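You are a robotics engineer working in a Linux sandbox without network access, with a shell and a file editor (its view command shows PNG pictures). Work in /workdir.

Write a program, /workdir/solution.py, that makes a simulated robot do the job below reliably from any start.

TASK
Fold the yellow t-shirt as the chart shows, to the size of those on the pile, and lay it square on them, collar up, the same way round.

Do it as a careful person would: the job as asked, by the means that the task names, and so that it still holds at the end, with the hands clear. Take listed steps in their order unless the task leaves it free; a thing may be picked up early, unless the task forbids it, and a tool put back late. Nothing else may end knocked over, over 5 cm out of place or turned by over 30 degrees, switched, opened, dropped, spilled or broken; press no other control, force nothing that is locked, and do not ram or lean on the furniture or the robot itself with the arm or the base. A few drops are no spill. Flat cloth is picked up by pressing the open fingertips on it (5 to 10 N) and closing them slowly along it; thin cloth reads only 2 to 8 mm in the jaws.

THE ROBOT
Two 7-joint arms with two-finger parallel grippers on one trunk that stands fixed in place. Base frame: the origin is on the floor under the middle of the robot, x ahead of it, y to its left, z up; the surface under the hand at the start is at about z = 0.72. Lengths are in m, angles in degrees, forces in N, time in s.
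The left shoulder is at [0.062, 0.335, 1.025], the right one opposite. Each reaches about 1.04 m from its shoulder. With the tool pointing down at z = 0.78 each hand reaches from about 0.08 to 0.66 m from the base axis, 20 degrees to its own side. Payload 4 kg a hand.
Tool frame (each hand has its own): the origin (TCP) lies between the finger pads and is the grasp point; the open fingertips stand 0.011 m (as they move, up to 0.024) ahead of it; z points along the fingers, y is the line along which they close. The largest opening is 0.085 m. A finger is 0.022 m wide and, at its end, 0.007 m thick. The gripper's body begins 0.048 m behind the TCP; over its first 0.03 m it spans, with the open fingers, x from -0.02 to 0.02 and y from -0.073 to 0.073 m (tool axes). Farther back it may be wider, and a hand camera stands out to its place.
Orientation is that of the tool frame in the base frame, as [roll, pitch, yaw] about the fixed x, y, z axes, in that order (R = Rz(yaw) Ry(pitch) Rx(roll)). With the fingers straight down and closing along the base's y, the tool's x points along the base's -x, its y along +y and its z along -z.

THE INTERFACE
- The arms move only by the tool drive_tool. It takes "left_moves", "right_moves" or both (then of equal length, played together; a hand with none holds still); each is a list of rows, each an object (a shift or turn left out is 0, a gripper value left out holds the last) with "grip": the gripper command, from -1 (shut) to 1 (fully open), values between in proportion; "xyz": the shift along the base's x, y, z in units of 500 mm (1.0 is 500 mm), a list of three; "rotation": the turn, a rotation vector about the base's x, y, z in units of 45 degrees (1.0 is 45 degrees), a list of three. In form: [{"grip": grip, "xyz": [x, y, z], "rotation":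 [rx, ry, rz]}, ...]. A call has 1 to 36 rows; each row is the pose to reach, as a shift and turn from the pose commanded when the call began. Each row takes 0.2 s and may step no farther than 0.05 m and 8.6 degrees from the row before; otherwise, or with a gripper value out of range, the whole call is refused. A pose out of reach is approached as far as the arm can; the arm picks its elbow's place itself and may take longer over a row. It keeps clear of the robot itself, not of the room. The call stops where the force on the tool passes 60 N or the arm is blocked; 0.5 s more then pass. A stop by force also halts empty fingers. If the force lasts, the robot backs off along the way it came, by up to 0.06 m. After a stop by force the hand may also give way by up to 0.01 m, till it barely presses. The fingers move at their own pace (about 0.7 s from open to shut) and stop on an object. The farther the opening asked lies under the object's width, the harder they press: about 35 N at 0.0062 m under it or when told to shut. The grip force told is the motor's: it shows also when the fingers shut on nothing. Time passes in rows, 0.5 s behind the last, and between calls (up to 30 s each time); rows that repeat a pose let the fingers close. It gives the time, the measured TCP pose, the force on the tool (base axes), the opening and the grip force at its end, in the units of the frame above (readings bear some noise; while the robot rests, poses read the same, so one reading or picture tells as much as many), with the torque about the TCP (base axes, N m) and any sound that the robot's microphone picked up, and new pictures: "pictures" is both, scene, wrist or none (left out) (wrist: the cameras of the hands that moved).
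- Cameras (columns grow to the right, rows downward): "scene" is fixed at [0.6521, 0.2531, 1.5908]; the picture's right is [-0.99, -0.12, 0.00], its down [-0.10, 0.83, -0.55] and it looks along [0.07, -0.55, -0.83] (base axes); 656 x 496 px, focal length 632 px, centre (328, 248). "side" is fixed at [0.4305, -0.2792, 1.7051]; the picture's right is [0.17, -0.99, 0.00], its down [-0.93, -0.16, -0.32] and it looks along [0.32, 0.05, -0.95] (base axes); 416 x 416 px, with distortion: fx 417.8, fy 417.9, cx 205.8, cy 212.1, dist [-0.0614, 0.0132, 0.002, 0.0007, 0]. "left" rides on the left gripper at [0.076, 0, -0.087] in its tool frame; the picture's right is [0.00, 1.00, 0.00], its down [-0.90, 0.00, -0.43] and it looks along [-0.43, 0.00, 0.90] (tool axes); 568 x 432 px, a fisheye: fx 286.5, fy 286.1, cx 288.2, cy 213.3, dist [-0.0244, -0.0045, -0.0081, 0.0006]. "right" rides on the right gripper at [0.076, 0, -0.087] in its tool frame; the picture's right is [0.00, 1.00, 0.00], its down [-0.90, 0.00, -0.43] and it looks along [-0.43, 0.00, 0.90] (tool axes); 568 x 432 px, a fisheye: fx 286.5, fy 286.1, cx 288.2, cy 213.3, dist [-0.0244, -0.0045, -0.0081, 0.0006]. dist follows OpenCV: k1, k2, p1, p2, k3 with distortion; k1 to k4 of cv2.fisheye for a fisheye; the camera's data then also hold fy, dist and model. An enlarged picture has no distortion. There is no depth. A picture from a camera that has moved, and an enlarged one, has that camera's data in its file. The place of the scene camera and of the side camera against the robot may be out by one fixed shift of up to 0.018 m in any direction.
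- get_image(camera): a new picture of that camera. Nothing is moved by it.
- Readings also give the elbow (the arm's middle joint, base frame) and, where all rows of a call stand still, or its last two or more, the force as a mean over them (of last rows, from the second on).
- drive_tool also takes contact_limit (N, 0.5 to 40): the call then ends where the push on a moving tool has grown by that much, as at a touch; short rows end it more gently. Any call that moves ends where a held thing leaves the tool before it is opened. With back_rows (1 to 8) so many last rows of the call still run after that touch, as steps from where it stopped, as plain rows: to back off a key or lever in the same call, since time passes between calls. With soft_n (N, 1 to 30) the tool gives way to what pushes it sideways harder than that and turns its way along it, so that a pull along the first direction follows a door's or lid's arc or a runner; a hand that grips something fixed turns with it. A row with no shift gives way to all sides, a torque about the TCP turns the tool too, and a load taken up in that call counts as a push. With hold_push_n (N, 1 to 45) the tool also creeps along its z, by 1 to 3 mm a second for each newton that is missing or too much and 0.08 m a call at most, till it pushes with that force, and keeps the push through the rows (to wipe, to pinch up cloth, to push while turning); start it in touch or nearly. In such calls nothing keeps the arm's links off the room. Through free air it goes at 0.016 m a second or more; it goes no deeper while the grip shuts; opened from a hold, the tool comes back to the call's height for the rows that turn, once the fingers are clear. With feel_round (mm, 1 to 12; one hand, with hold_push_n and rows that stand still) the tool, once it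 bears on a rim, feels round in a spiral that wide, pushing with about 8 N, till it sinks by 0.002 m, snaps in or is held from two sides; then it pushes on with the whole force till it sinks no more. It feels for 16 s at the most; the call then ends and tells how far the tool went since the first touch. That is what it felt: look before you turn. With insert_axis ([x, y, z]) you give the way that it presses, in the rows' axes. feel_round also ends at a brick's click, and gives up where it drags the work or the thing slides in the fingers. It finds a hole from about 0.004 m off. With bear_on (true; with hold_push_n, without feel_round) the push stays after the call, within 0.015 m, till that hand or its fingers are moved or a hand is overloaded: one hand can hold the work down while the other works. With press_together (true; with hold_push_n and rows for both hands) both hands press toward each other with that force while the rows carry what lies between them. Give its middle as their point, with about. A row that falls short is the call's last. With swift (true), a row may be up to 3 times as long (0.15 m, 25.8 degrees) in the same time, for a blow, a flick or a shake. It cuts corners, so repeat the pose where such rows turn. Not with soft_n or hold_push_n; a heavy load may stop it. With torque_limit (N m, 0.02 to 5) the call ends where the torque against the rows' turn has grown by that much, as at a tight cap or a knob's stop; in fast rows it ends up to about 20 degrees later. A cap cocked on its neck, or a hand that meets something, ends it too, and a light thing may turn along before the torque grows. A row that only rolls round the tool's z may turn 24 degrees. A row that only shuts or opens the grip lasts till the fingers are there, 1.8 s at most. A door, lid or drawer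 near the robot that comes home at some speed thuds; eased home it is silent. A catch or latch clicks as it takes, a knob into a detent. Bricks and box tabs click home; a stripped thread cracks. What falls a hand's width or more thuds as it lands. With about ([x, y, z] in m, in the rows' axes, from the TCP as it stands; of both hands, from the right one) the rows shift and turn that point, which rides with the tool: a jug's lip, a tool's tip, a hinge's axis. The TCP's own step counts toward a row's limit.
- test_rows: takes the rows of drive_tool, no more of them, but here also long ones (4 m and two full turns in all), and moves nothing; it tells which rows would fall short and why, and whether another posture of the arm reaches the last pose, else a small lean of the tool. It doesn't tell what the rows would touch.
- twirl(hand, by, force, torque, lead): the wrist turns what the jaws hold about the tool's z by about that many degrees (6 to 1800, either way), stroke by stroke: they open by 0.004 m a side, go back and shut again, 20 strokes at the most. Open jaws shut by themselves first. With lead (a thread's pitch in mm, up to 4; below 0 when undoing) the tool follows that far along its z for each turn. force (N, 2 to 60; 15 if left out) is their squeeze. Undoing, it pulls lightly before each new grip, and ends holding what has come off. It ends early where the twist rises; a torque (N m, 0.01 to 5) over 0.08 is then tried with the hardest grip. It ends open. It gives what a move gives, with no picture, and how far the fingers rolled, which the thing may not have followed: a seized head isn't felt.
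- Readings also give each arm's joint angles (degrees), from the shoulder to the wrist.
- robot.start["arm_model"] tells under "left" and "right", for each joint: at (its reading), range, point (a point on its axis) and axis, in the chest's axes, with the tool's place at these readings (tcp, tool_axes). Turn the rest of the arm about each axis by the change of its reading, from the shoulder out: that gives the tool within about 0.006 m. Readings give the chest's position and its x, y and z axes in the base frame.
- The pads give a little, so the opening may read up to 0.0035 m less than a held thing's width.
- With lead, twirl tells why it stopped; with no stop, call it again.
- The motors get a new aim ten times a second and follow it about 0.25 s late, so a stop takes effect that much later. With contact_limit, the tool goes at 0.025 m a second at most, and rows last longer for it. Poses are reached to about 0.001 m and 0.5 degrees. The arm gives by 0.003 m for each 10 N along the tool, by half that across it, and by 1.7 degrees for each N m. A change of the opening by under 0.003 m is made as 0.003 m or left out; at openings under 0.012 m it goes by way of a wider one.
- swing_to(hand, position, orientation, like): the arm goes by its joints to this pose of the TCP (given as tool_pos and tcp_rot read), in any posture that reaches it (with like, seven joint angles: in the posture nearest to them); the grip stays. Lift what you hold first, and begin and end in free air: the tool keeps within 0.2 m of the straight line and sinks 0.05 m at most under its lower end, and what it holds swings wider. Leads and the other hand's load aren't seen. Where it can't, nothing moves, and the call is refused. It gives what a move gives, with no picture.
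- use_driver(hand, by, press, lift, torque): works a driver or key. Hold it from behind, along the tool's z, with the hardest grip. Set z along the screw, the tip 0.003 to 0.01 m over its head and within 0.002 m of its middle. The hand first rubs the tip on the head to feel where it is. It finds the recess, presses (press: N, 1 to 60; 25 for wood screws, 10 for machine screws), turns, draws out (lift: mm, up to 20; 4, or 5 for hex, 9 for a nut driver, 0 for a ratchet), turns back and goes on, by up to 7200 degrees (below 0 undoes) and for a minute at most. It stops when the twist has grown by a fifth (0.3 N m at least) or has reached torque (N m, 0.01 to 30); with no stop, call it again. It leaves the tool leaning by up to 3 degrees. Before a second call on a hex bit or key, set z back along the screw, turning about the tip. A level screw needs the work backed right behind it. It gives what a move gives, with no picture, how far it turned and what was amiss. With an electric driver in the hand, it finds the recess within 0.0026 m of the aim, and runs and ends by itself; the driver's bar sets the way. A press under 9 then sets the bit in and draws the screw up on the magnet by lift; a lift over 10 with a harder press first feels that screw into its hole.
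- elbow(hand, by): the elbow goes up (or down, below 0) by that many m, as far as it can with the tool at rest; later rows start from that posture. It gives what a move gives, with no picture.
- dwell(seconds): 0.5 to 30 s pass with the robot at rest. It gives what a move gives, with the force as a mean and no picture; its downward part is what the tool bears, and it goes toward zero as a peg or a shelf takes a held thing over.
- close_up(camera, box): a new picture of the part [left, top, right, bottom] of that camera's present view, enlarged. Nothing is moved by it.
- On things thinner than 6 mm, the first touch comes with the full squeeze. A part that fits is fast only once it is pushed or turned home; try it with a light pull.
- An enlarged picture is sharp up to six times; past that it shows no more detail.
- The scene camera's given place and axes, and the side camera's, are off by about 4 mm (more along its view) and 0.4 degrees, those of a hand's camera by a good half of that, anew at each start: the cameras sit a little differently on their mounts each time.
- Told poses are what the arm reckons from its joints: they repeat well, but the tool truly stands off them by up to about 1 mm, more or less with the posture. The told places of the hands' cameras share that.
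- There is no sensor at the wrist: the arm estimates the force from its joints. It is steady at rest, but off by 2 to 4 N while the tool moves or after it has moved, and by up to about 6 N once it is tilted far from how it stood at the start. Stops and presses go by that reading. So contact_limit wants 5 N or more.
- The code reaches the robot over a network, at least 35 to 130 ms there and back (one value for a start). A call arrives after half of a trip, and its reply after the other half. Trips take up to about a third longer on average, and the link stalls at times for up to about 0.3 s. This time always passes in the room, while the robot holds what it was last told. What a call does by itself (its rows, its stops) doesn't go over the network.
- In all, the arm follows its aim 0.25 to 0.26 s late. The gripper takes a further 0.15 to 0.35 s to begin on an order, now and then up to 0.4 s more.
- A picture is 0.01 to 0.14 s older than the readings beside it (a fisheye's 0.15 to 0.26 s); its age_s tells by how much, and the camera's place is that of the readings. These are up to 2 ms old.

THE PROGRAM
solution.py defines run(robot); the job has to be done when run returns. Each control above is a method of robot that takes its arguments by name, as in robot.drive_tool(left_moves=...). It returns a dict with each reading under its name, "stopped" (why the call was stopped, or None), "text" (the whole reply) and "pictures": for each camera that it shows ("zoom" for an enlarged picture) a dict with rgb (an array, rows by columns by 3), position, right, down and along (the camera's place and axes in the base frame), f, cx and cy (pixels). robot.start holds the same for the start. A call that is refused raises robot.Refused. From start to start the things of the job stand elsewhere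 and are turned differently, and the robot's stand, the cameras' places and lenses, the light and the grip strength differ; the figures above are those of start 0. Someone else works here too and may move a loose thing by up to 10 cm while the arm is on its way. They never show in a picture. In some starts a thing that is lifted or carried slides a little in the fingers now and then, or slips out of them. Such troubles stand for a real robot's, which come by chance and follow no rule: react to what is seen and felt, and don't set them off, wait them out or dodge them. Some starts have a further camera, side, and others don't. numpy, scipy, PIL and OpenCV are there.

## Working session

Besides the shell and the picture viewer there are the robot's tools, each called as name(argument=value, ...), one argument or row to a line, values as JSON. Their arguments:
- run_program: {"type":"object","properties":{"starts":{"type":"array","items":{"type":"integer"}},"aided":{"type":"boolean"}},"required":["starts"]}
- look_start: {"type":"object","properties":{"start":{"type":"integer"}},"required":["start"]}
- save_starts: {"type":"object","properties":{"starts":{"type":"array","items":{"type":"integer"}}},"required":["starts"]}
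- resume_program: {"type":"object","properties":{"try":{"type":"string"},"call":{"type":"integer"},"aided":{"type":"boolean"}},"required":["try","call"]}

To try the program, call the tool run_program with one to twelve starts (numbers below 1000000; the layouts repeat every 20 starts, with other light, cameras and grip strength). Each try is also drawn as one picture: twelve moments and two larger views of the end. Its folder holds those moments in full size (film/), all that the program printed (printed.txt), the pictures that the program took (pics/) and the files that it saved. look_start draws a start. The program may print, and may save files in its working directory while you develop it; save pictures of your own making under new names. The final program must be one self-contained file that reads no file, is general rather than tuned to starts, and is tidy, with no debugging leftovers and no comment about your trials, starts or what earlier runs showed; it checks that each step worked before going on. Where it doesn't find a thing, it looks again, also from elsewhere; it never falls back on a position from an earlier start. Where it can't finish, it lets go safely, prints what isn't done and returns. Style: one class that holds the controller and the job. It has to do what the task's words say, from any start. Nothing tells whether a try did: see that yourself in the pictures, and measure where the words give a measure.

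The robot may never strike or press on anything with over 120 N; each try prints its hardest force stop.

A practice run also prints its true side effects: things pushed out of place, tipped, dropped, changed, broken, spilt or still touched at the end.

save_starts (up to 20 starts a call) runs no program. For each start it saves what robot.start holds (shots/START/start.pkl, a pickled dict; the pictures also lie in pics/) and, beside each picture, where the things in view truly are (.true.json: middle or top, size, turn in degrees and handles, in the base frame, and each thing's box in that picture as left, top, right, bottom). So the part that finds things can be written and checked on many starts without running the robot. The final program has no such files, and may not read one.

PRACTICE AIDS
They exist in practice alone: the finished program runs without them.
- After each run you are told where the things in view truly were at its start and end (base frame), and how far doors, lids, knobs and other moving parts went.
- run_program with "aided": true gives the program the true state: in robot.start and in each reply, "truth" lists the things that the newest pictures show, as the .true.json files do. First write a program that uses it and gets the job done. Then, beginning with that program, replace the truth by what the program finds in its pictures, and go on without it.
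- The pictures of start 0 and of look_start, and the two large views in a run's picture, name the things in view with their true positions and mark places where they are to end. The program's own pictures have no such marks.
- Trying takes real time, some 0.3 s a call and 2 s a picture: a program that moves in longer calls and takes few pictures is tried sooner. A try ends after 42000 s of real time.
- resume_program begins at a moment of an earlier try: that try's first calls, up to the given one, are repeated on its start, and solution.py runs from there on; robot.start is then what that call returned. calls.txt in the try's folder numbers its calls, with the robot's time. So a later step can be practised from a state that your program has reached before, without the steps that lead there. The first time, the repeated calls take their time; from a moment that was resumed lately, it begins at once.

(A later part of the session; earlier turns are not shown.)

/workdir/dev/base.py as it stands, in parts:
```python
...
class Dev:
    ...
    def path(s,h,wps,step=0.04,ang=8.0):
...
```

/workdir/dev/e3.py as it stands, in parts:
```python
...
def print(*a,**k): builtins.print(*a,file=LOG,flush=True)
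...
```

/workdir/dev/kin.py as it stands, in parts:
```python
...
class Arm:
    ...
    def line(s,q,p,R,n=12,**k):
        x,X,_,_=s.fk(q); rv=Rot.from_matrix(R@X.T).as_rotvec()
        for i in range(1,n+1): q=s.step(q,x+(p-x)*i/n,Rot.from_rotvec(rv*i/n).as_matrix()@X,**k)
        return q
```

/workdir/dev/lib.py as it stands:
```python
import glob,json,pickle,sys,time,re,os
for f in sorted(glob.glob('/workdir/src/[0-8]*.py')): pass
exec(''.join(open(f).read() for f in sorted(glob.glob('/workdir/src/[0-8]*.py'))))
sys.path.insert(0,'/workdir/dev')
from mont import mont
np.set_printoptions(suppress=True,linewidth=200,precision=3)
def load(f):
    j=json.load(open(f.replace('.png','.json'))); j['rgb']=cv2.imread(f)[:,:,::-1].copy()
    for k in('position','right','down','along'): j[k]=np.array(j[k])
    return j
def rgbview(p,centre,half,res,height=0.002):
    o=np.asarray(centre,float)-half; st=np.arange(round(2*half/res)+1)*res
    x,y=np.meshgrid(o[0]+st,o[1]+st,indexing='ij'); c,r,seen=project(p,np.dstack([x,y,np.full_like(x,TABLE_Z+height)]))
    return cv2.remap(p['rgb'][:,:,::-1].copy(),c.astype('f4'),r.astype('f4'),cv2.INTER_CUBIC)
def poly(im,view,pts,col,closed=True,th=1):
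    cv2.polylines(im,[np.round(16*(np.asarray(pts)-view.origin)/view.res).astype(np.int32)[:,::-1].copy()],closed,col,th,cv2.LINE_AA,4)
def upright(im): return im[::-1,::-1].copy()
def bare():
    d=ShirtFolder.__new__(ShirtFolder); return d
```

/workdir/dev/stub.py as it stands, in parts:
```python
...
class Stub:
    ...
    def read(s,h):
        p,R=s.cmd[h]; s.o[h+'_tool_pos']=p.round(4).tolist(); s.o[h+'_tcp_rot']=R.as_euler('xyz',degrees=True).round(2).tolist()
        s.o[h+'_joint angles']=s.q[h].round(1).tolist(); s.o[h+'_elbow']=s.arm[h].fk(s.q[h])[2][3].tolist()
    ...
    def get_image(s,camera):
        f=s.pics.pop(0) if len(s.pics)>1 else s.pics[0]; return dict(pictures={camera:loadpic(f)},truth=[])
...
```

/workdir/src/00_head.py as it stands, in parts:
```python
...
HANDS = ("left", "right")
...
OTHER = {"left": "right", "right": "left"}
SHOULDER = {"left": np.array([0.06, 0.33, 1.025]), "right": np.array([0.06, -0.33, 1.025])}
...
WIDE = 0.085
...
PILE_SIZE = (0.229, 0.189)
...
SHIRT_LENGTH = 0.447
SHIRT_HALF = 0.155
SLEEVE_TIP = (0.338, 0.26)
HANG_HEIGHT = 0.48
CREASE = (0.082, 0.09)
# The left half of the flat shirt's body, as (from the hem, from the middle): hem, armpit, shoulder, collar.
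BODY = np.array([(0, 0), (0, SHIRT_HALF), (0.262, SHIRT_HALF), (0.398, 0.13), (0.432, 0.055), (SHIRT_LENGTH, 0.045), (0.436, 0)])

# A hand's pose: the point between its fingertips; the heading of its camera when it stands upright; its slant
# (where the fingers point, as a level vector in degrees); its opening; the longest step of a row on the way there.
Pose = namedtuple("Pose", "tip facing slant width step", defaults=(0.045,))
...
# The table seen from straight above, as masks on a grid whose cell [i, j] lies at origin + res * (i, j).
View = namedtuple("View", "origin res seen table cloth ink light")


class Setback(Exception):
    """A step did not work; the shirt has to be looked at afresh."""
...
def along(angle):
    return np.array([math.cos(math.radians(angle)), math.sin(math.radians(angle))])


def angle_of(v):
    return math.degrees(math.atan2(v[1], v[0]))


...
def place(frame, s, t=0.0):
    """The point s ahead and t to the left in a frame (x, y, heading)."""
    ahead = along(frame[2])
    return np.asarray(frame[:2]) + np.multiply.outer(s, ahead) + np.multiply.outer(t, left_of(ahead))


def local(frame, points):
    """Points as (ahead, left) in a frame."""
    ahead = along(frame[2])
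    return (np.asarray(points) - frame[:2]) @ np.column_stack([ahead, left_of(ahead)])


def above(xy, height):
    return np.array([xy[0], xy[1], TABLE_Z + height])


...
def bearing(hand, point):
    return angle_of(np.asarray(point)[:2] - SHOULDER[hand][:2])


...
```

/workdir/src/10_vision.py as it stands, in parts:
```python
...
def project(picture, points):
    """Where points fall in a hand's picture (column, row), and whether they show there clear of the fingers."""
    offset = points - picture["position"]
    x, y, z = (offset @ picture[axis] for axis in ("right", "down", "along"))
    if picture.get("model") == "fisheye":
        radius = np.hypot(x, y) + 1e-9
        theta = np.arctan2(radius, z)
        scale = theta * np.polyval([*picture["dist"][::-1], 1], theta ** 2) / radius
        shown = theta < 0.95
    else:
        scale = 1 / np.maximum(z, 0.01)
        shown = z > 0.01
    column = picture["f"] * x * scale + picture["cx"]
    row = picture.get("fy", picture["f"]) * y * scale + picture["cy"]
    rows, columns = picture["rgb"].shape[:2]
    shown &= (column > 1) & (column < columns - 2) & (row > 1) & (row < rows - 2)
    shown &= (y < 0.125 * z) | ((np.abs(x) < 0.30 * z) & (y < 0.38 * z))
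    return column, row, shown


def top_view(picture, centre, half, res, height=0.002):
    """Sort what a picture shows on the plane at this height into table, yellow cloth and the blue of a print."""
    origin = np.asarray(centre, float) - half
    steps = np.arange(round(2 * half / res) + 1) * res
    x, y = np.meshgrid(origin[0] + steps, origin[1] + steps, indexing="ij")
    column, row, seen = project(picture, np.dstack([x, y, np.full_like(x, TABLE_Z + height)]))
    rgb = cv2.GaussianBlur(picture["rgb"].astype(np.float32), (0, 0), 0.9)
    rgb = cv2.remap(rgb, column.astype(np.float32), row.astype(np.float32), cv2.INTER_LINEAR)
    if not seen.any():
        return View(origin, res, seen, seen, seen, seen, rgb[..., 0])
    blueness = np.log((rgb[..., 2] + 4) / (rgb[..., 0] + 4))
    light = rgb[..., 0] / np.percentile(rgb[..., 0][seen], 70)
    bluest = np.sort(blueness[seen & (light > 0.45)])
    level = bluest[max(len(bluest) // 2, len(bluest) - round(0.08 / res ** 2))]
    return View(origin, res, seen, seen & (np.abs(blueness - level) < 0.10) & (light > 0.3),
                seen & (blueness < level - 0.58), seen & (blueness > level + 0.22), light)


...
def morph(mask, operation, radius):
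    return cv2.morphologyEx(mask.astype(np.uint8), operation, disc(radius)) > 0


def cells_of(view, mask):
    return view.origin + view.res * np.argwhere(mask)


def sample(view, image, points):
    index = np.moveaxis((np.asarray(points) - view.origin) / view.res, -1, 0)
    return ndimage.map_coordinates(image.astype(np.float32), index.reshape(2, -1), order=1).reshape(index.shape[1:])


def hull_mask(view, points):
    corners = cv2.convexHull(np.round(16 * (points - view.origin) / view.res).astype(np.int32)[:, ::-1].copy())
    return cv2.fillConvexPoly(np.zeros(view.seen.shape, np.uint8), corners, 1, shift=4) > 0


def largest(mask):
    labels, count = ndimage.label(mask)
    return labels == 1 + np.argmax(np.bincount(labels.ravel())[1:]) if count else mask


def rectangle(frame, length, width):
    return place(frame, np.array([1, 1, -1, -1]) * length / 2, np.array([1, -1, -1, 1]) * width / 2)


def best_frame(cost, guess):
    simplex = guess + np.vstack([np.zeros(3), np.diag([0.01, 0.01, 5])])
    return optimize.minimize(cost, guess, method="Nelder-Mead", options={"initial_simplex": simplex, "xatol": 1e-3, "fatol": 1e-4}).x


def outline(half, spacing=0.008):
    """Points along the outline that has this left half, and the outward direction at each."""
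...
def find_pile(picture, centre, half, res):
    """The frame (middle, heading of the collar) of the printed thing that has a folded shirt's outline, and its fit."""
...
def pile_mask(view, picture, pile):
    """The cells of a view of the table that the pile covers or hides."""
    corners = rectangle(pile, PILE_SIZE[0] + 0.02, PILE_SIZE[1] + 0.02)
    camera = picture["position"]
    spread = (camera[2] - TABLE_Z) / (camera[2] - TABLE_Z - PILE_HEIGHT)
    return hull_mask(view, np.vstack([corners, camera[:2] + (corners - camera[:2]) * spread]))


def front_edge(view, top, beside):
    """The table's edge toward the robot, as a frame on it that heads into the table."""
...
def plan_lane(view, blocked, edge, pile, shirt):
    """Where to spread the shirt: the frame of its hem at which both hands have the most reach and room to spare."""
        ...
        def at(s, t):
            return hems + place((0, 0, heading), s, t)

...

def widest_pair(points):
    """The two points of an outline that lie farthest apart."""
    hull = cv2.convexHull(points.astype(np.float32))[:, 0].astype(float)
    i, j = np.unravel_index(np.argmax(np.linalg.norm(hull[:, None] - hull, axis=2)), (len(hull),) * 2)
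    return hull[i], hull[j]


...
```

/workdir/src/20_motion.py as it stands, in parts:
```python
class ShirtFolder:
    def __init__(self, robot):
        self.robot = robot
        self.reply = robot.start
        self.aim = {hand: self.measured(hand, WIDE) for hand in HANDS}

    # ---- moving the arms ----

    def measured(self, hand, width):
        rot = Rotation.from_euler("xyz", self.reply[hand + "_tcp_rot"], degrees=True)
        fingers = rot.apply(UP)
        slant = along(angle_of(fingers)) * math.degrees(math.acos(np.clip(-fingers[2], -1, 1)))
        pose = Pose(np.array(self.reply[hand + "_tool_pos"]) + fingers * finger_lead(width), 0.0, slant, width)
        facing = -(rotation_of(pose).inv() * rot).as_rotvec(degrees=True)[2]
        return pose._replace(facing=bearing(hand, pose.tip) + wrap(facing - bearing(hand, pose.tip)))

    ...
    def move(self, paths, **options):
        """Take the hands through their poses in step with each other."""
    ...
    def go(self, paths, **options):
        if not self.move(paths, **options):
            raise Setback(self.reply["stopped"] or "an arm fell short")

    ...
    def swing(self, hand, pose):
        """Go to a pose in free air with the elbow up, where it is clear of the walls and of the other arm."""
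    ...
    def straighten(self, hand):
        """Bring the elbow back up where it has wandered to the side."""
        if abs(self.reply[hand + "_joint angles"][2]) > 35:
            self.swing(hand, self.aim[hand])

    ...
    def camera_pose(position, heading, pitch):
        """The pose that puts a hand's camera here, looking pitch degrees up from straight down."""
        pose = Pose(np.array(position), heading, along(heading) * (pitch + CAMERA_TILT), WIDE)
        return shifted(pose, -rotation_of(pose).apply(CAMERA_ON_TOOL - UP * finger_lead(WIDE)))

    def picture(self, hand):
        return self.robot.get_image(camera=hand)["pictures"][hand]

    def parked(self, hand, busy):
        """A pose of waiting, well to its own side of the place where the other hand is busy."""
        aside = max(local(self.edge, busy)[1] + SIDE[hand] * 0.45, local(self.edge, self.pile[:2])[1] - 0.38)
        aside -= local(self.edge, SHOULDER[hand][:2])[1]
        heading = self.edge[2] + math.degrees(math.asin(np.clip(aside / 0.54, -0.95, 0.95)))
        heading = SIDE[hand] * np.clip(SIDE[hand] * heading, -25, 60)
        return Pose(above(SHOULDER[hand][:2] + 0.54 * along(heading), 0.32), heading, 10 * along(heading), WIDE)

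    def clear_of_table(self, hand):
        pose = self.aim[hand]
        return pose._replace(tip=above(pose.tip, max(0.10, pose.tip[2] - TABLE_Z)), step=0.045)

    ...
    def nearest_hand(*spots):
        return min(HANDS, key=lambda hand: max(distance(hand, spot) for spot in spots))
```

View /tmp/a.png

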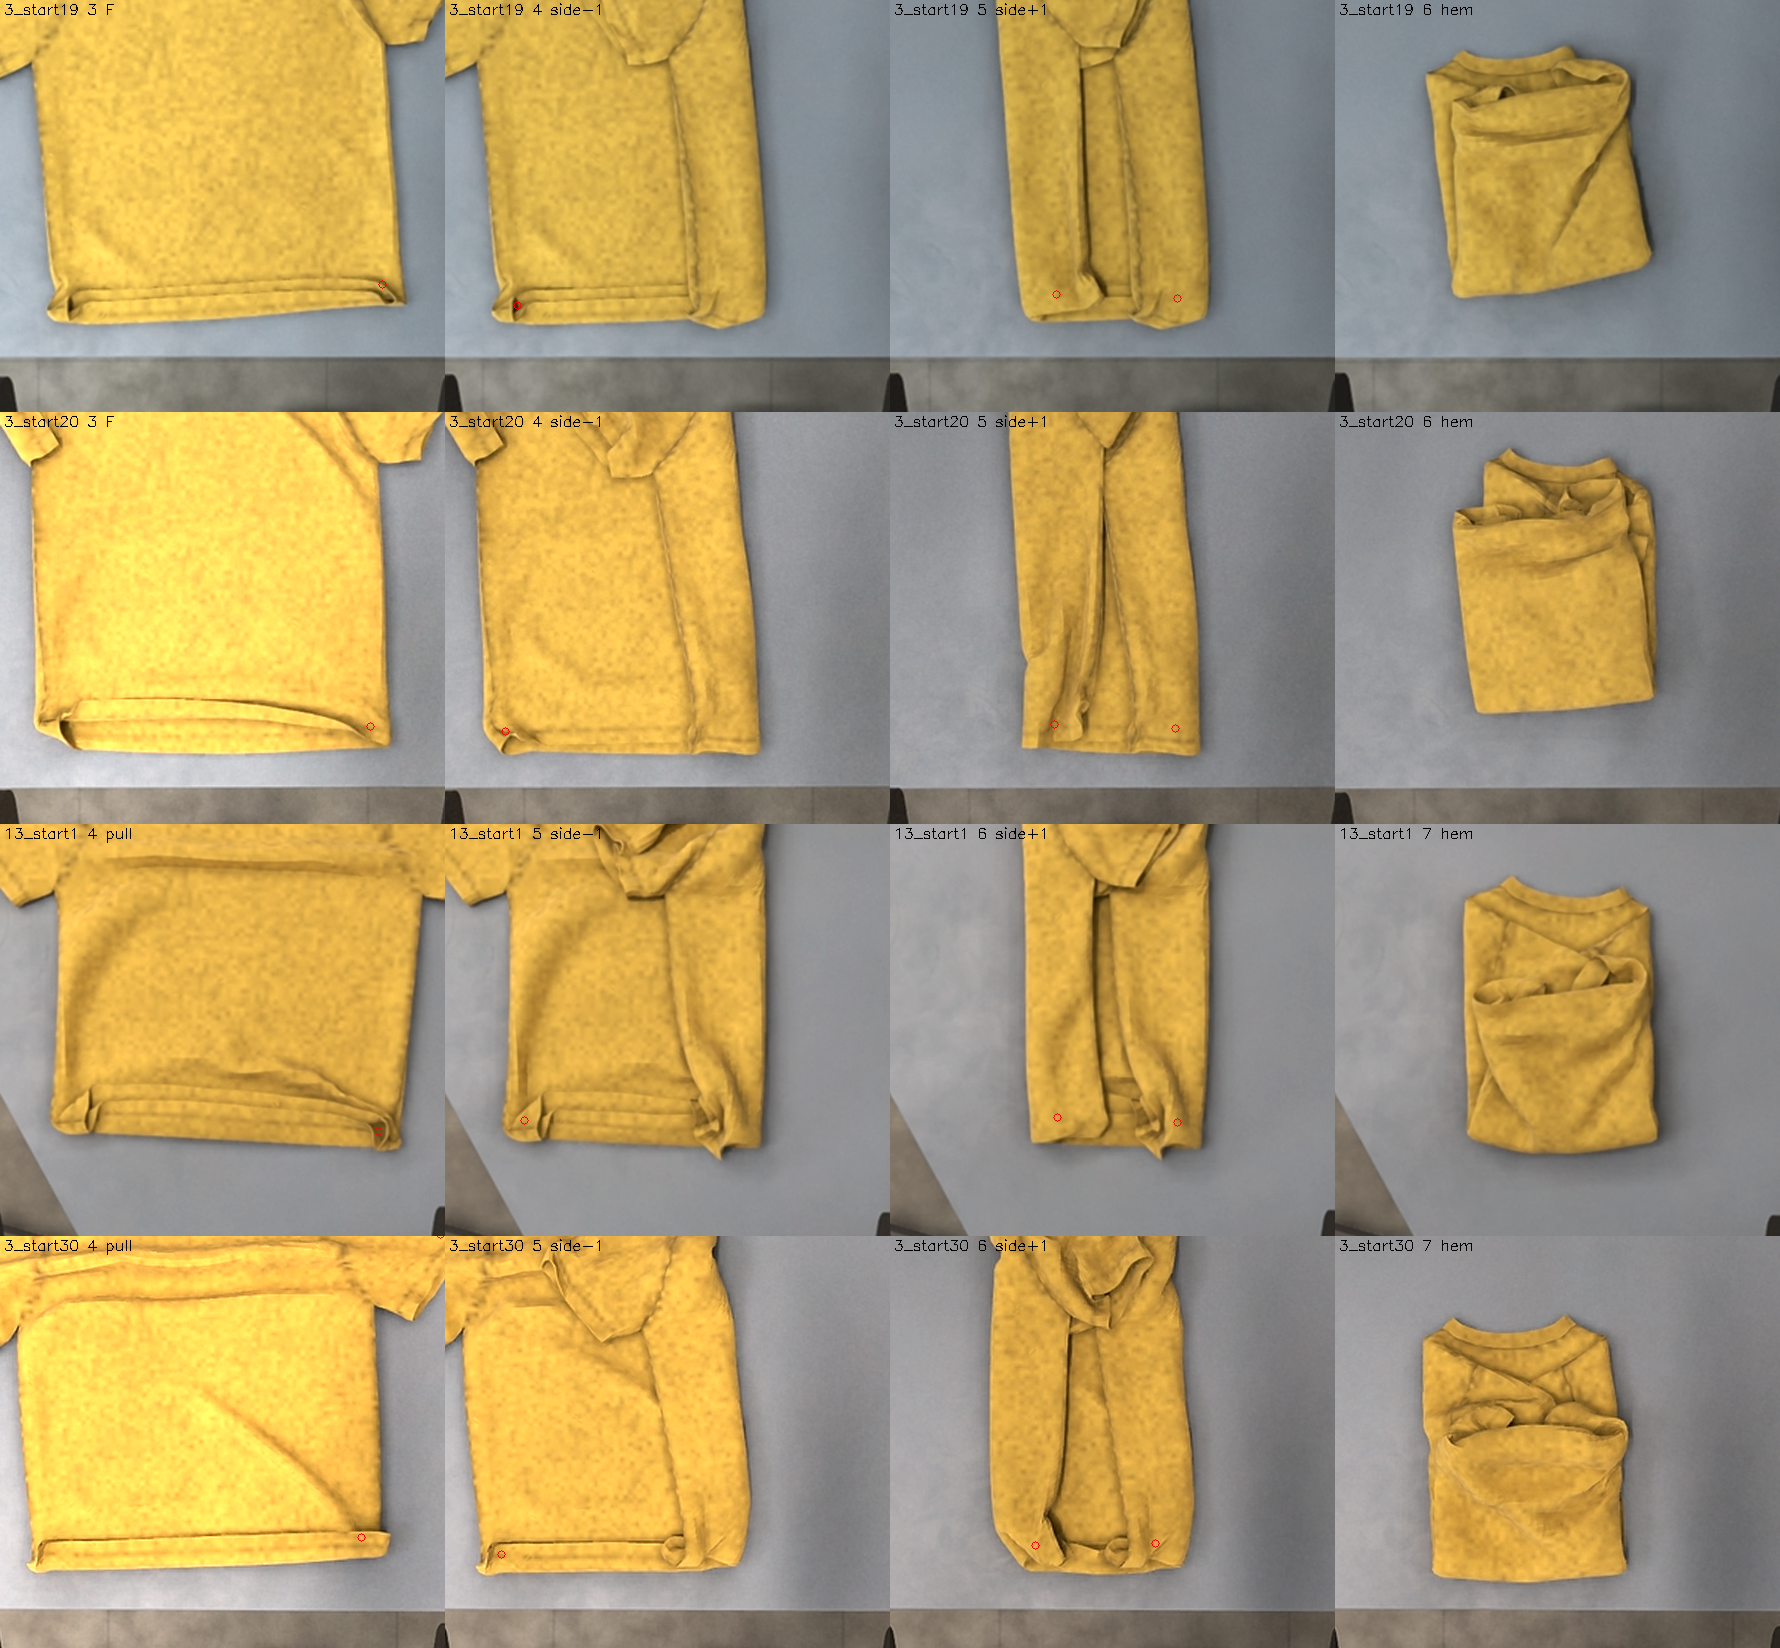

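```bash
cd /workdir; ls runs/011_start7/pics runs/007_start27/pics | tr '\n' ' '; echo; cat runs/013_start27/printed.txt | head -30; python3 -c "
import json;print(json.dumps(json.load(open('shots/7/pics/'+[f for f in __import__('os').listdir('shots/7/pics') if f.endswith('.true.json')][0])))[:2500])"; grep -n "picture(\|get_image\|pictures" dev/e[3-6].py | head -20
```

```text
runs/007_start27/pics: 000_left.json 000_left.png 000_right.json 000_right.png 000_scene.json 000_scene.png 000_side.json 000_side.png 017_left.json 017_left.png 018_zoom.json 018_zoom.png 025_scene.json 025_scene.png 030_left.json 030_left.png 031_zoom.json 031_zoom.png 038_left.json 038_left.png 045_left.json 045_left.png  runs/011_start7/pics: 000_left.json 000_left.png 000_right.json 000_right.png 000_scene.json 000_scene.png 000_side.json 000_side.png 005_left.json 005_left.png 006_right.json 006_right.png 008_left.json 008_left.png 009_right.json 009_right.png 012_left.json 012_left.png 013_zoom.json 013_zoom.png 023_left.json 023_left.png 024_zoom.json 024_zoom.png 034_left.json 034_left.png 035_zoom.json 035_zoom.png 
{"time_s": 0.0, "things": [{"name": "yellow t-shirt", "centre": [0.659, 0.033, 0.746], "corners": [[0.709, 0.136, 0.728], [0.554, 0.086, 0.725], [0.584, -0.035, 0.751], [0.742, -0.073, 0.727]], "top_z": 0.793, "own_corners": [[0.675, 0.024, 0.721], [0.651, 0.086, 0.721], [0.635, 0.125, 0.725], [0.712, -0.05, 0.721]], "lies_open": 0.24, "neck": [0.676, 0.147, 0.721], "box": [100, 216, 182, 311]}, {"name": "folded yellow t-shirt", "centre": [0.645, -0.344, 0.751], "size": [0.189, 0.229, 0.021], "yaw": -88.0, "tilt": 0, "foot_top_z": [0.741, 0.762], "box": [219, 147, 291, 229]}, {"name": "folded yellow t-shirt", "centre": [0.656, -0.351, 0.73], "size": [0.189, 0.229, 0.021], "yaw":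 -90.0, "tilt": 0, "foot_top_z": [0.718, 0.742], "box": [219, 164, 260, 231]}]}
dev/e3.py:21:    o=d.r.get_image(camera=cam); T=[t for t in o['truth'] if 'lies_open' in t]
dev/e5.py:8:def picture(self,hand):
dev/e5.py:9:    o=self.robot.get_image(camera=hand); self.truth=o.get('truth',[]); return o['pictures'][hand]
dev/e6.py:10:def picture(self,hand):
dev/e6.py:11:    o=self.robot.get_image(camera=hand); self.truth=o.get('truth',[]); self.cam=hand; return o['pictures'][hand]
dev/e6.py:14:    self.robot.get_image(camera='scene')
```

```bash
cd /workdir; python3 - <<'E'
import cv2,numpy as np,glob
F=['runs/007_start27/pics/038_left.png','runs/007_start27/pics/045_left.png','runs/013_start27/pics/092_scene.png']
ims=[cv2.resize(cv2.imread(f),(568,432)) for f in F]
G=sorted(glob.glob('runs/013_start27/film/*')); print(G)
cv2.imwrite('/tmp/a.png',np.hstack(ims))
E
```

```text
['runs/013_start27/film/00_0s.png', 'runs/013_start27/film/01_16s.png', 'runs/013_start27/film/02_36s.png', 'runs/013_start27/film/03_50s.png', 'runs/013_start27/film/04_65s.png', 'runs/013_start27/film/05_89s.png', 'runs/013_start27/film/06_104s.png', 'runs/013_start27/film/07_126s.png', 'runs/013_start27/film/08_142s.png', 'runs/013_start27/film/09_159s.png', 'runs/013_start27/film/10_179s.png', 'runs/013_start27/film/11_190s.png']
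```

View /tmp/a.png

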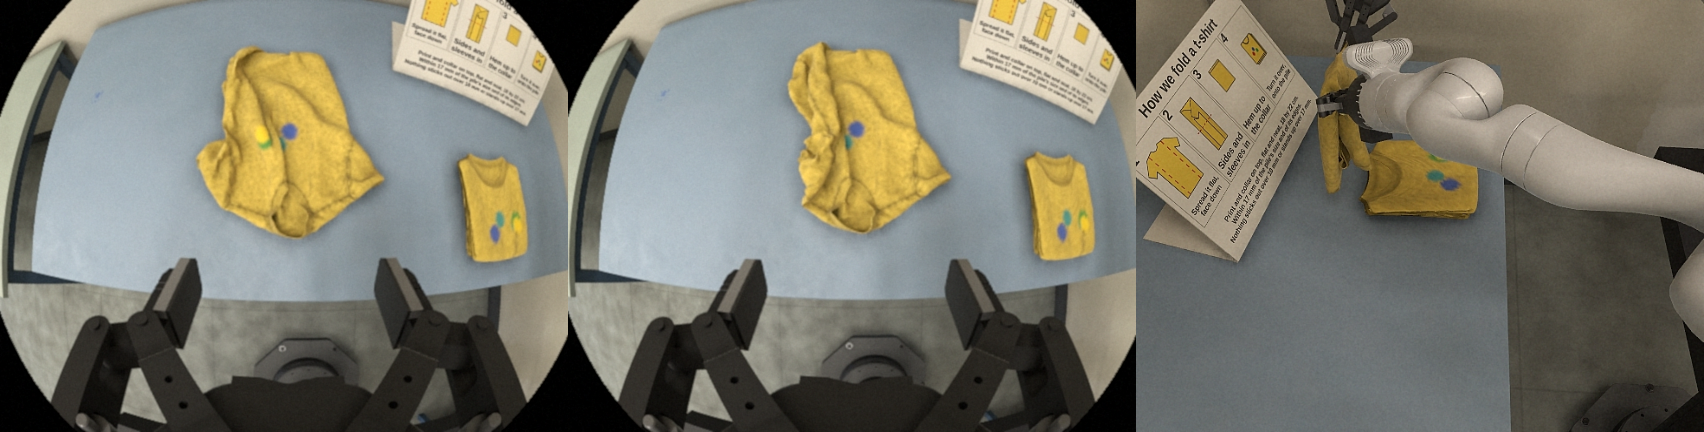

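```bash
cd /workdir; mkdir -p old/src13 && cp src/*.py old/src13/ && python3 - <<'E'
import re
p='src/00_head.py'; s=open(p).read()
s=s.replace('''CREASE = (0.082, 0.09)
''','''# How far from the middle the sides are turned in, at the hem and at the sleeve.
CREASE = (0.095, 0.103)
''')
s=s.replace('''(SHIRT_LENGTH, 0.045), (0.436, 0)])
''','''(SHIRT_LENGTH, 0.045), (0.436, 0)])
SHIRT = np.vstack([BODY[:3], [(0.25, 0.22), SLEEVE_TIP], BODY[3:]])
PRINT_AT = (0.305, 0.02)
''')
s=s.replace('''View = namedtuple("View", "origin res seen table cloth ink light")
''','''View = namedtuple("View", "origin res seen table cloth ink")
# The shirt in such a view: its mask, the places of the mask's cells, its area and the place of its print, if that shows.
Sight = namedtuple("Sight", "view mask points area ink")
Box = namedtuple("Box", "frame length width")

# A way of spreading the shirt by two corners: how far in from their tips they are pinched and how far the inner finger
# draws; how far the hands turn toward each other at the pinch, in the air and at the end; how far they then lean apart,
# and part as they let go; half their greatest distance; and where in the lane the held end comes to lie.
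Style = namedtuple("Style", "inset draw toe_in hang_toe_in last_toe_in lean splay widest end")
BY_HEAP = Style(0.018, 0.020, 20, 20, 20, 0, 0, 0.20, 0.05)
BY_CORNERS = Style(0.013, 0.016, 20, 20, 20, 0, 0, 0.21, 0.02)
BY_HEM = Style(0.022, 0.004, 45, 90, 130, 0, 40, 0.17, 0.025)
''')
open(p,'w').write(s)

p='src/10_vision.py'; s=open(p).read()
s=s.replace('''    shown &= (y < 0.125 * z) | ((np.abs(x) < 0.30 * z) & (y < 0.38 * z))
''','''    if picture.get("fingers_shut"):
        shown &= y < 0.125 * z + 0.7 * np.maximum(np.abs(x) - 0.2 * z, 0)
    else:
        shown &= (y < 0.125 * z) | ((np.abs(x) < 0.30 * z) & (y < 0.38 * z))
''')
s=s.replace('return View(origin, res, seen, seen, seen, seen, rgb[..., 0])','return View(origin, res, seen, seen, seen, seen)')
s=s.replace('seen & (blueness > level + 0.22), light)','seen & (blueness > level + 0.22))')
a=s.index('def widest_pair')
s=s[:a]+'''def sight_of(view, cloth):
    """The largest piece of this cloth."""
    mask = ndimage.binary_fill_holes(largest(morph(cloth, cv2.MORPH_OPEN, 2)))
    ink = cells_of(view, largest(view.ink & morph(mask, cv2.MORPH_ERODE, 2)))
    return Sight(view, mask, cells_of(view, mask), mask.sum() * view.res ** 2, ink.mean(0) if len(ink) * view.res ** 2 > 2e-4 else None)


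def widest_pair(points):
    """The two points of an outline that lie farthest apart."""
    hull = cv2.convexHull(points.astype(np.float32))[:, 0].astype(float)
    i, j = np.unravel_index(np.argmax(np.linalg.norm(hull[:, None] - hull, axis=2)), (len(hull),) * 2)
    return hull[i], hull[j]


def corner_at(points, tip):
    """A corner of the cloth: its tip, and the heading in which it sticks out."""
    return tip, angle_of(tip - points[np.linalg.norm(points - tip, axis=1) < 0.04].mean(0))


def corner_toward(points, heading):
    return corner_at(points, points[np.argmax(points @ along(heading))])


def outermost(points, s, side):
    """How far to this side points (s, t) reach at this station."""
    near = np.abs(points[:, 0] - s) < 0.006
    return (side * points[near, 1]).max() if near.any() else 0.0


def end_of(points, t, end):
    """How far ahead (end 1) or back (end -1) points (s, t) reach on this line."""
    return end * outermost(points[:, ::-1], t, end)


def match_shirt(sight):
    """The frame of the flat shirt whose outline best follows the cloth's, if only in part, and the length over which it does."""
    res, half, middle = 0.005, 66, 0.22
    shrink = sight.view.res / res
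    small = cv2.GaussianBlur(cv2.resize(sight.mask.astype(np.float32), None, fx=shrink, fy=shrink, interpolation=cv2.INTER_AREA), (0, 0), 0.8)
    places = sight.view.origin + (np.moveaxis(np.indices(small.shape), 0, -1) + 0.5) * res - sight.view.res / 2
    points, normals = outline(SHIRT - (middle, 0), res)
    best = (None, -np.inf)
    for heading in range(-180, 180, 4):
        def cells(points):
            return np.round(place((0, 0, heading), *points.T) / res + half).astype(np.int32)

        kernel = cv2.fillPoly(np.zeros((2 * half + 1,) * 2, np.float32), [cells(points)[:, ::-1].copy()], 5 * res ** 2)
        for inside in (1, -1):
            np.add.at(kernel, tuple(cells(points - inside * 0.008 * normals).T), inside * res)
        score = cv2.filter2D(small, -1, kernel, borderType=cv2.BORDER_CONSTANT) - 5 * sight.area
        if sight.ink is not None:
            print_at = places + place((0, 0, heading), PRINT_AT[0] - middle, PRINT_AT[1])
            score -= 5 * np.maximum(np.linalg.norm(print_at - sight.ink, axis=2) - 0.03, 0)
        cell = np.unravel_index(score.argmax(), score.shape)
        if score[cell] > best[1]:
            best = (np.append(place((*places[cell], heading), -middle), heading), score[cell])
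    return best


def fit_shirt(sight, heading, sides=(1, -1)):
    """The frame (middle of the hem, heading of the collar) of a shirt whose named sides lie spread, and its outline's error."""
    outside = (ndimage.distance_transform_edt(~sight.mask) - ndimage.distance_transform_edt(sight.mask)) * sight.view.res
    across = np.linspace(-0.12 if -1 in sides else -0.06, 0.12 if 1 in sides else 0.06, 17)
    s = np.concatenate([*(np.linspace(0.05, 0.22, 9) for _ in sides), np.interp(np.abs(across), BODY[:2:-1, 1], BODY[:2:-1, 0])])
    t = np.concatenate([*(np.full(9, side * SHIRT_HALF) for side in sides), across])

    def offsets(frame):
        return sample(sight.view, outside, place(frame, s, t))

    def cost(frame):
        return np.log1p((offsets(frame) / 0.006) ** 2).mean()

    guesses = []
    for turned in heading + np.arange(-40, 41, 5):
        frame = (*sight.points.mean(0), turned)
        guesses.append(np.append(place(frame, local(frame, sight.points)[:, 0].max() - SHIRT_LENGTH, -0.04 * sum(sides)), turned))
    frame = best_frame(cost, min(guesses, key=cost))
    return frame, math.sqrt(np.mean(offsets(frame) ** 2))


def fit_box(points, heading):
    """The rectangle that best fits a folded thing lying about this way."""
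    def extent(turned):
        return np.percentile(local((0, 0, turned), points), [2, 98], axis=0)

    heading = min(heading + np.arange(-40, 40.5, 0.5), key=lambda turned: np.prod(np.diff(extent(turned), axis=0)))
    low, high = extent(heading)
    return Box(np.append(place((0, 0, heading), *(low + high) / 2), heading), *(high - low) / 0.96)


def overhang(points, box):
    """How far points stand out over a box: behind it, to its right, ahead of it and to its left."""
    offsets = local(box.frame, points)
    return np.concatenate([-offsets.min(0), offsets.max(0)]) - np.tile([box.length, box.width], 2) / 2
'''
open(p,'w').write(s)
E
cat > src/30_survey.py <<'E'

    # ---- finding the table, the pile and the shirt ----

    def survey(self):
        """Look over the table till its edge, the pile and the shirt are found, and choose the lane for the work."""
        pictures = []
        for turned in (0, 20, -12):
            def lookout(hand, reach, pitch):
                heading = self.ahead[hand] + turned
                return self.camera_pose(above(SHOULDER[hand][:2] + reach * along(heading), 0.50), heading, pitch)

            for hand in HANDS[::-1 if turned < 0 else 1]:
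                self.swing(hand, lookout(hand, 0.50, 0))
            pictures += [self.picture(hand) for hand in HANDS]
            self.move({hand: [lookout(hand, 0.58, 20)] for hand in HANDS})
            pictures += [self.picture(hand) for hand in HANDS]
            if self.map_table(pictures):
                return
        raise Setback("the table, the pile and the shirt are not all in sight")

    def map_table(self, pictures):
        centre, half, res = (0.6, 0.0), 0.95, 0.004
        pile, fit = max((find_pile(picture, centre, half, res) for picture in pictures), key=lambda found: found[1])
        views = [top_view(picture, centre, half, res) for picture in pictures]
        view = views[0]
        table = largest(morph(np.any([v.table for v in views], 0), cv2.MORPH_OPEN, 5))
        cloth = np.any([v.cloth | v.ink for v in views], 0)
        edge = front_edge(view, table, morph(np.any([v.seen & ~v.table for v in views], 0) & ~table & ~cloth, cv2.MORPH_OPEN, 4))
        if fit < 0.4 or edge is None:
            return False
        inward = local(edge, cells_of(view, np.ones_like(table)))[:, 0].reshape(table.shape)
        labels, _ = ndimage.label(cloth & (inward > -0.05))
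        on_table = np.isin(labels, labels[morph(table, cv2.MORPH_DILATE, 3) & (labels > 0)])
        shirt = sight_of(view, on_table & ~np.any([pile_mask(view, picture, pile) for picture in pictures], 0))
        if shirt.area < 0.008:
            return False
        blocked = morph((inward > 0.03) & ~table & ~on_table, cv2.MORPH_OPEN, 5)
        blocked |= hull_mask(view, rectangle(pile, PILE_SIZE[0] + 0.01, PILE_SIZE[1] + 0.01))
        self.pile, self.edge, self.shirt_at = pile, edge, shirt.points.mean(0)
        self.lane, self.margins = plan_lane(view, blocked, edge, pile, self.shirt_at)
        return True

    def look_from(self, hand, xy, height, heading, pitch):
        other = OTHER[hand]
        self.go({hand: [self.clear_of_table(hand), self.camera_pose(above(xy, height), heading, pitch)],
                 other: [self.clear_of_table(other), self.parked(other, xy)]})
        for arm in HANDS:
            self.straighten(arm)
        return self.picture(hand)

    def shirt_in(self, picture, middle, thick):
        view = top_view(picture, middle, 0.45, 0.002, thick)
        return sight_of(view, (view.cloth | view.ink) & ~pile_mask(view, picture, self.pile))

    def see_shirt(self, middle=None, thick=0.004, height=0.54):
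        """The shirt from above, looked for round this place, else in the lane, and then all over the table."""
        middle = place(self.lane, 0.21) if middle is None else middle
        for _ in range(2):
            xy = middle - 0.26 * height * along(self.lane[2])
            sight = self.shirt_in(self.look_from(self.nearest_hand(middle), xy, height, self.lane[2], -3), middle, thick)
            if sight.area > 0.012:
                return sight
            self.survey()
            middle = self.shirt_at
        raise Setback("the shirt is not in sight")

    def see_pile(self):
        hand = self.nearest_hand(self.pile)
        heading = bearing(hand, self.pile)
        return self.look_from(hand, self.pile[:2] - 0.06 * along(heading), 0.46, heading, 0)

    def find_pile_again(self):
        pile, fit = find_pile(self.see_pile(), self.pile[:2], 0.3, 0.002)
        if fit < 0.4:
            self.survey()
        else:
            self.pile = pile
E
python3 - <<'E'
p='/workdir/src/20_motion.py'; s=open(p).read()
s=s.replace('''        self.aim = {hand: self.measured(hand, WIDE) for hand in HANDS}
''','''        self.aim = {hand: self.measured(hand, WIDE) for hand in HANDS}
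        self.ahead = {hand: bearing(hand, self.aim[hand].tip) for hand in HANDS}
        self.edge = self.pile = self.lane = self.shirt_at = None
''')
s=s.replace('''        return self.robot.get_image(camera=hand)["pictures"][hand]
''','''        return {**self.robot.get_image(camera=hand)["pictures"][hand], "fingers_shut": self.aim[hand].width < 0.01}
''')
open(p,'w').write(s)
E
grep -h "^PILE" runs/013*/log.txt | cut -c1-120; python3 - <<'E'
import sys; sys.path.insert(0,'/workdir/dev')
from lib import *
for n in range(20):
    D=[d for r in('011','010','009','008') for d in glob.glob(f'/workdir/runs/{r}_start{n}')][0]
    P=sorted(f for f in glob.glob(D+'/pics/*.png') if '000_' not in f and 'zoom' not in f)[:4]
    print(n,[round(float(find_pile(load(f),(0.6,0),0.95,0.004)[1]),2) for f in P],end='; ')
E
```

```text
PILE (.693,-.446,-13.951) EDGE (.481,-.279,.328) LANE (.520,.000,.000) (.117,.157,.179,.045,.125) SHIRT (.666,-.117)
PILE (.692,-.445,-14.112) 0.78072363
PILE (.398,-.535,-27.561) EDGE (.427,-.246,-44.606) LANE (.575,-.310,16.000) (.058,.074,.021,.020,.087) SHIRT (.614,-.23
PILE (.397,-.527,-27.687) 0.7665423
PILE (.669,-.324,-11.146) EDGE (.481,-.014,.013) LANE (.515,.150,.000) (.079,.113,.153,.039,.061) SHIRT (.686,-.057)
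PILE (.622,-.155,3.626) EDGE (.484,.292,.085) LANE (.505,.215,.000) (.063,.094,.141,.026,.025) SHIRT (.658,.213)
PILE (.621,-.154,3.487) 0.77150726
PILE (.689,-.448,-14.827) EDGE (.483,-.235,-.280) LANE (.520,.000,.000) (.117,.157,.179,.041,.128) SHIRT (.667,-.123)
PILE (.689,-.448,-14.403) 0.77299905
PILE (.642,-.343,2.863) EDGE (.481,-.097,.338) LANE (.530,.040,4.000) (.082,.121,.144,.045,.061) SHIRT (.656,.042)
PILE (.641,-.341,2.863) 0.7437964
PILE (.672,-.324,-11.156) EDGE (.481,.003,-.224) LANE (.515,.165,.000) (.074,.107,.148,.038,.061) SHIRT (.686,-.050)
PILE (.645,-.344,3.585) EDGE (.481,-.058,.269) LANE (.530,.035,4.000) (.083,.123,.145,.045,.062) SHIRT (.658,.034)
PILE (.643,-.344,2.863) 0.7593996
0 [0.44, 0.76, 0.66, 0.0]; 1 [0.64, 0.0, 0.69, 0.0]; 2 [0.0, 0.69, 0.0, 0.0]; 3 [0.46, 0.75, 0.59, 0.0]; 4 [0.0, 0.6]; 5 [0.0, 0.7]; 6 [0.0, 0.65]; 7 [0.68, 0.73, 0.0, 0.0]; 8 [0.63, 0.62]; 9 [0.0, 0.7, 0.0, 0.0]; Traceback (most recent call last):
  File "<stdin>", line 4, in <module>
IndexError: list index out of range
```

```bash
cd /workdir; for n in 27 19 20 1 30; do echo == $n; grep "^EDGES\|^FIT\|^TRUTH end\|^TRUTH hem\|^PACKET" runs/013_start$n/log.txt | cut -c1-170; done
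```

```text
== 27
FIT (-.026,.003) 0.14298947796013906 rms 0.0033
EDGES ['(138,156,155,156,157,155,152,179,194,171,96)', '(146,155,154,156,158,155,178,205,203,154,96)']
FIT (-.029,-.000) 0.8164603386192386 rms 0.0030
EDGES ['(131,155,153,154,155,153,150,179,193,172,102)', '(75,76,76,78,76,74,74,75,76,75,68)']
EDGES ['(74,74,73,74,74,75,76,72,71,72,66)', '(73,74,76,77,76,74,74,75,78,75,68)']
TRUTH hem open 0.25 top 0.77 own ['(.189,-.019)', '(.190,.018)', '(.153,-.056)', '(.122,.047)'] neck (.252,-.010)
PACKET (.131,.004) -0.1835396613807614 0.22394688749805397 0.1506372504680663
PACKET (.626,.007,175.500) 0.22545329167550737 0.15091458355272344
TRUTH end open 0.25 top 0.803 own ['(.143,-.351)', '(.145,-.413)', '(.150,-.334)', '(.098,-.441)'] neck (.214,-.376)
== 19
FIT (-.017,-.011) 5.595008379098681 rms 0.0065
EDGES ['(0,162,158,157,157,156,156,214,237,213,137)', '(0,156,156,158,158,160,192,220,237,182,94)']
FIT (-.021,-.008) 5.1561077214268245 rms 0.0078
EDGES ['(-35,159,154,154,154,153,155,211,236,213,137)', '(55,84,88,88,89,89,88,87,86,86,84)']
EDGES ['(-33,85,86,86,84,85,84,83,83,82,83)', '(59,82,86,87,87,89,88,88,87,87,84)']
TRUTH hem open 0.25 top 0.762 own ['(.226,.005)', '(.199,.033)', '(.171,-.032)', '(.145,.068)'] neck (.246,.033)
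PACKET (.147,.019) 8.156107721426824 0.20510266776609515 0.17297312711796634
PACKET (.644,.112,166.000) 0.2092665835929863 0.17484765991368315
TRUTH end open 0.28 top 0.798 own ['(.219,-.274)', '(.198,-.403)', '(.180,-.321)', '(.188,-.416)'] neck (.240,-.373)
== 20
FIT (-.020,.002) 4.103041810847896 rms 0.0063
EDGES ['(104,162,159,156,155,152,151,164,187,197,124)', '(155,155,156,159,160,159,190,219,233,188,94)']
FIT (-.024,.004) 3.826984428130649 rms 0.0078
EDGES ['(95,157,154,154,153,150,150,164,186,198,125)', '(86,86,87,87,86,84,81,82,81,81,78)']
EDGES ['(39,73,68,70,69,70,70,69,68,69,70)', '(81,83,85,87,86,83,83,82,81,81,76)']
TRUTH hem open 0.26 top 0.765 own ['(.223,-.006)', '(.198,.038)', '(.185,-.078)', '(.152,.048)'] neck (.251,-.003)
PACKET (.144,.001) 3.3269844281306487 0.21593975957620964 0.16960359489766832
PACKET (.644,-.000,171.000) 0.22029435708452416 0.17013436444544597
TRUTH end open 0.3 top 0.802 own ['(.271,-.362)', '(.208,-.532)', '(.252,-.427)', '(.255,-.485)'] neck (.292,-.487)
== 1
FIT (-.028,.004) -1.8278954659845592 rms 0.0061
EDGES ['(0,151,158,156,156,156,197,232,254,206,134)', '(0,154,157,160,163,165,168,228,239,180,93)']
FIT (-.035,-.014) 1.3394036695574414 rms 0.0085
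EDGES ['(0,158,157,153,152,149,150,216,239,196,110)', '(0,70,74,76,77,78,78,77,82,82,78)']
EDGES ['(0,86,88,88,87,87,86,86,87,85,83)', '(0,67,71,74,76,77,78,77,82,82,78)']
TRUTH hem open 0.26 top 0.77 own ['(.144,-.012)', '(.133,.027)', '(.157,-.056)', '(.124,.043)'] neck (.237,-.011)
PACKET (.123,-.001) -0.1605963304425586 0.22680310699389838 0.16462285105120547
PACKET (.636,-.243,182.000) 0.23181770985286645 0.16765667231344203
TRUTH end open 0.3 top 0.803 own ['(-.175,-.149)', '(-.224,-.216)', '(-.174,-.177)', '(-.252,-.223)'] neck (-.146,-.256)
== 30
FIT (-.037,.004) 4.743113889560702 rms 0.0062
EDGES ['(0,-44,155,157,158,157,156,206,218,183,109)', '(0,155,158,161,164,165,166,227,250,209,91)']
FIT (-.053,.002) 7.571051121247751 rms 0.0101
EDGES ['(0,90,155,155,154,152,150,196,208,172,104)', '(0,77,88,90,91,92,95,90,88,95,81)']
EDGES ['(0,66,89,89,86,80,73,68,61,61,56)', '(0,77,86,92,92,94,99,96,104,107,97)']
TRUTH hem open 0.26 top 0.786 own ['(.126,.014)', '(.125,.044)', '(.112,-.003)', '(.126,.086)'] neck (.214,.045)
PACKET (.105,.031) 3.571051121247751 0.22183292587004053 0.16921422490307417
```

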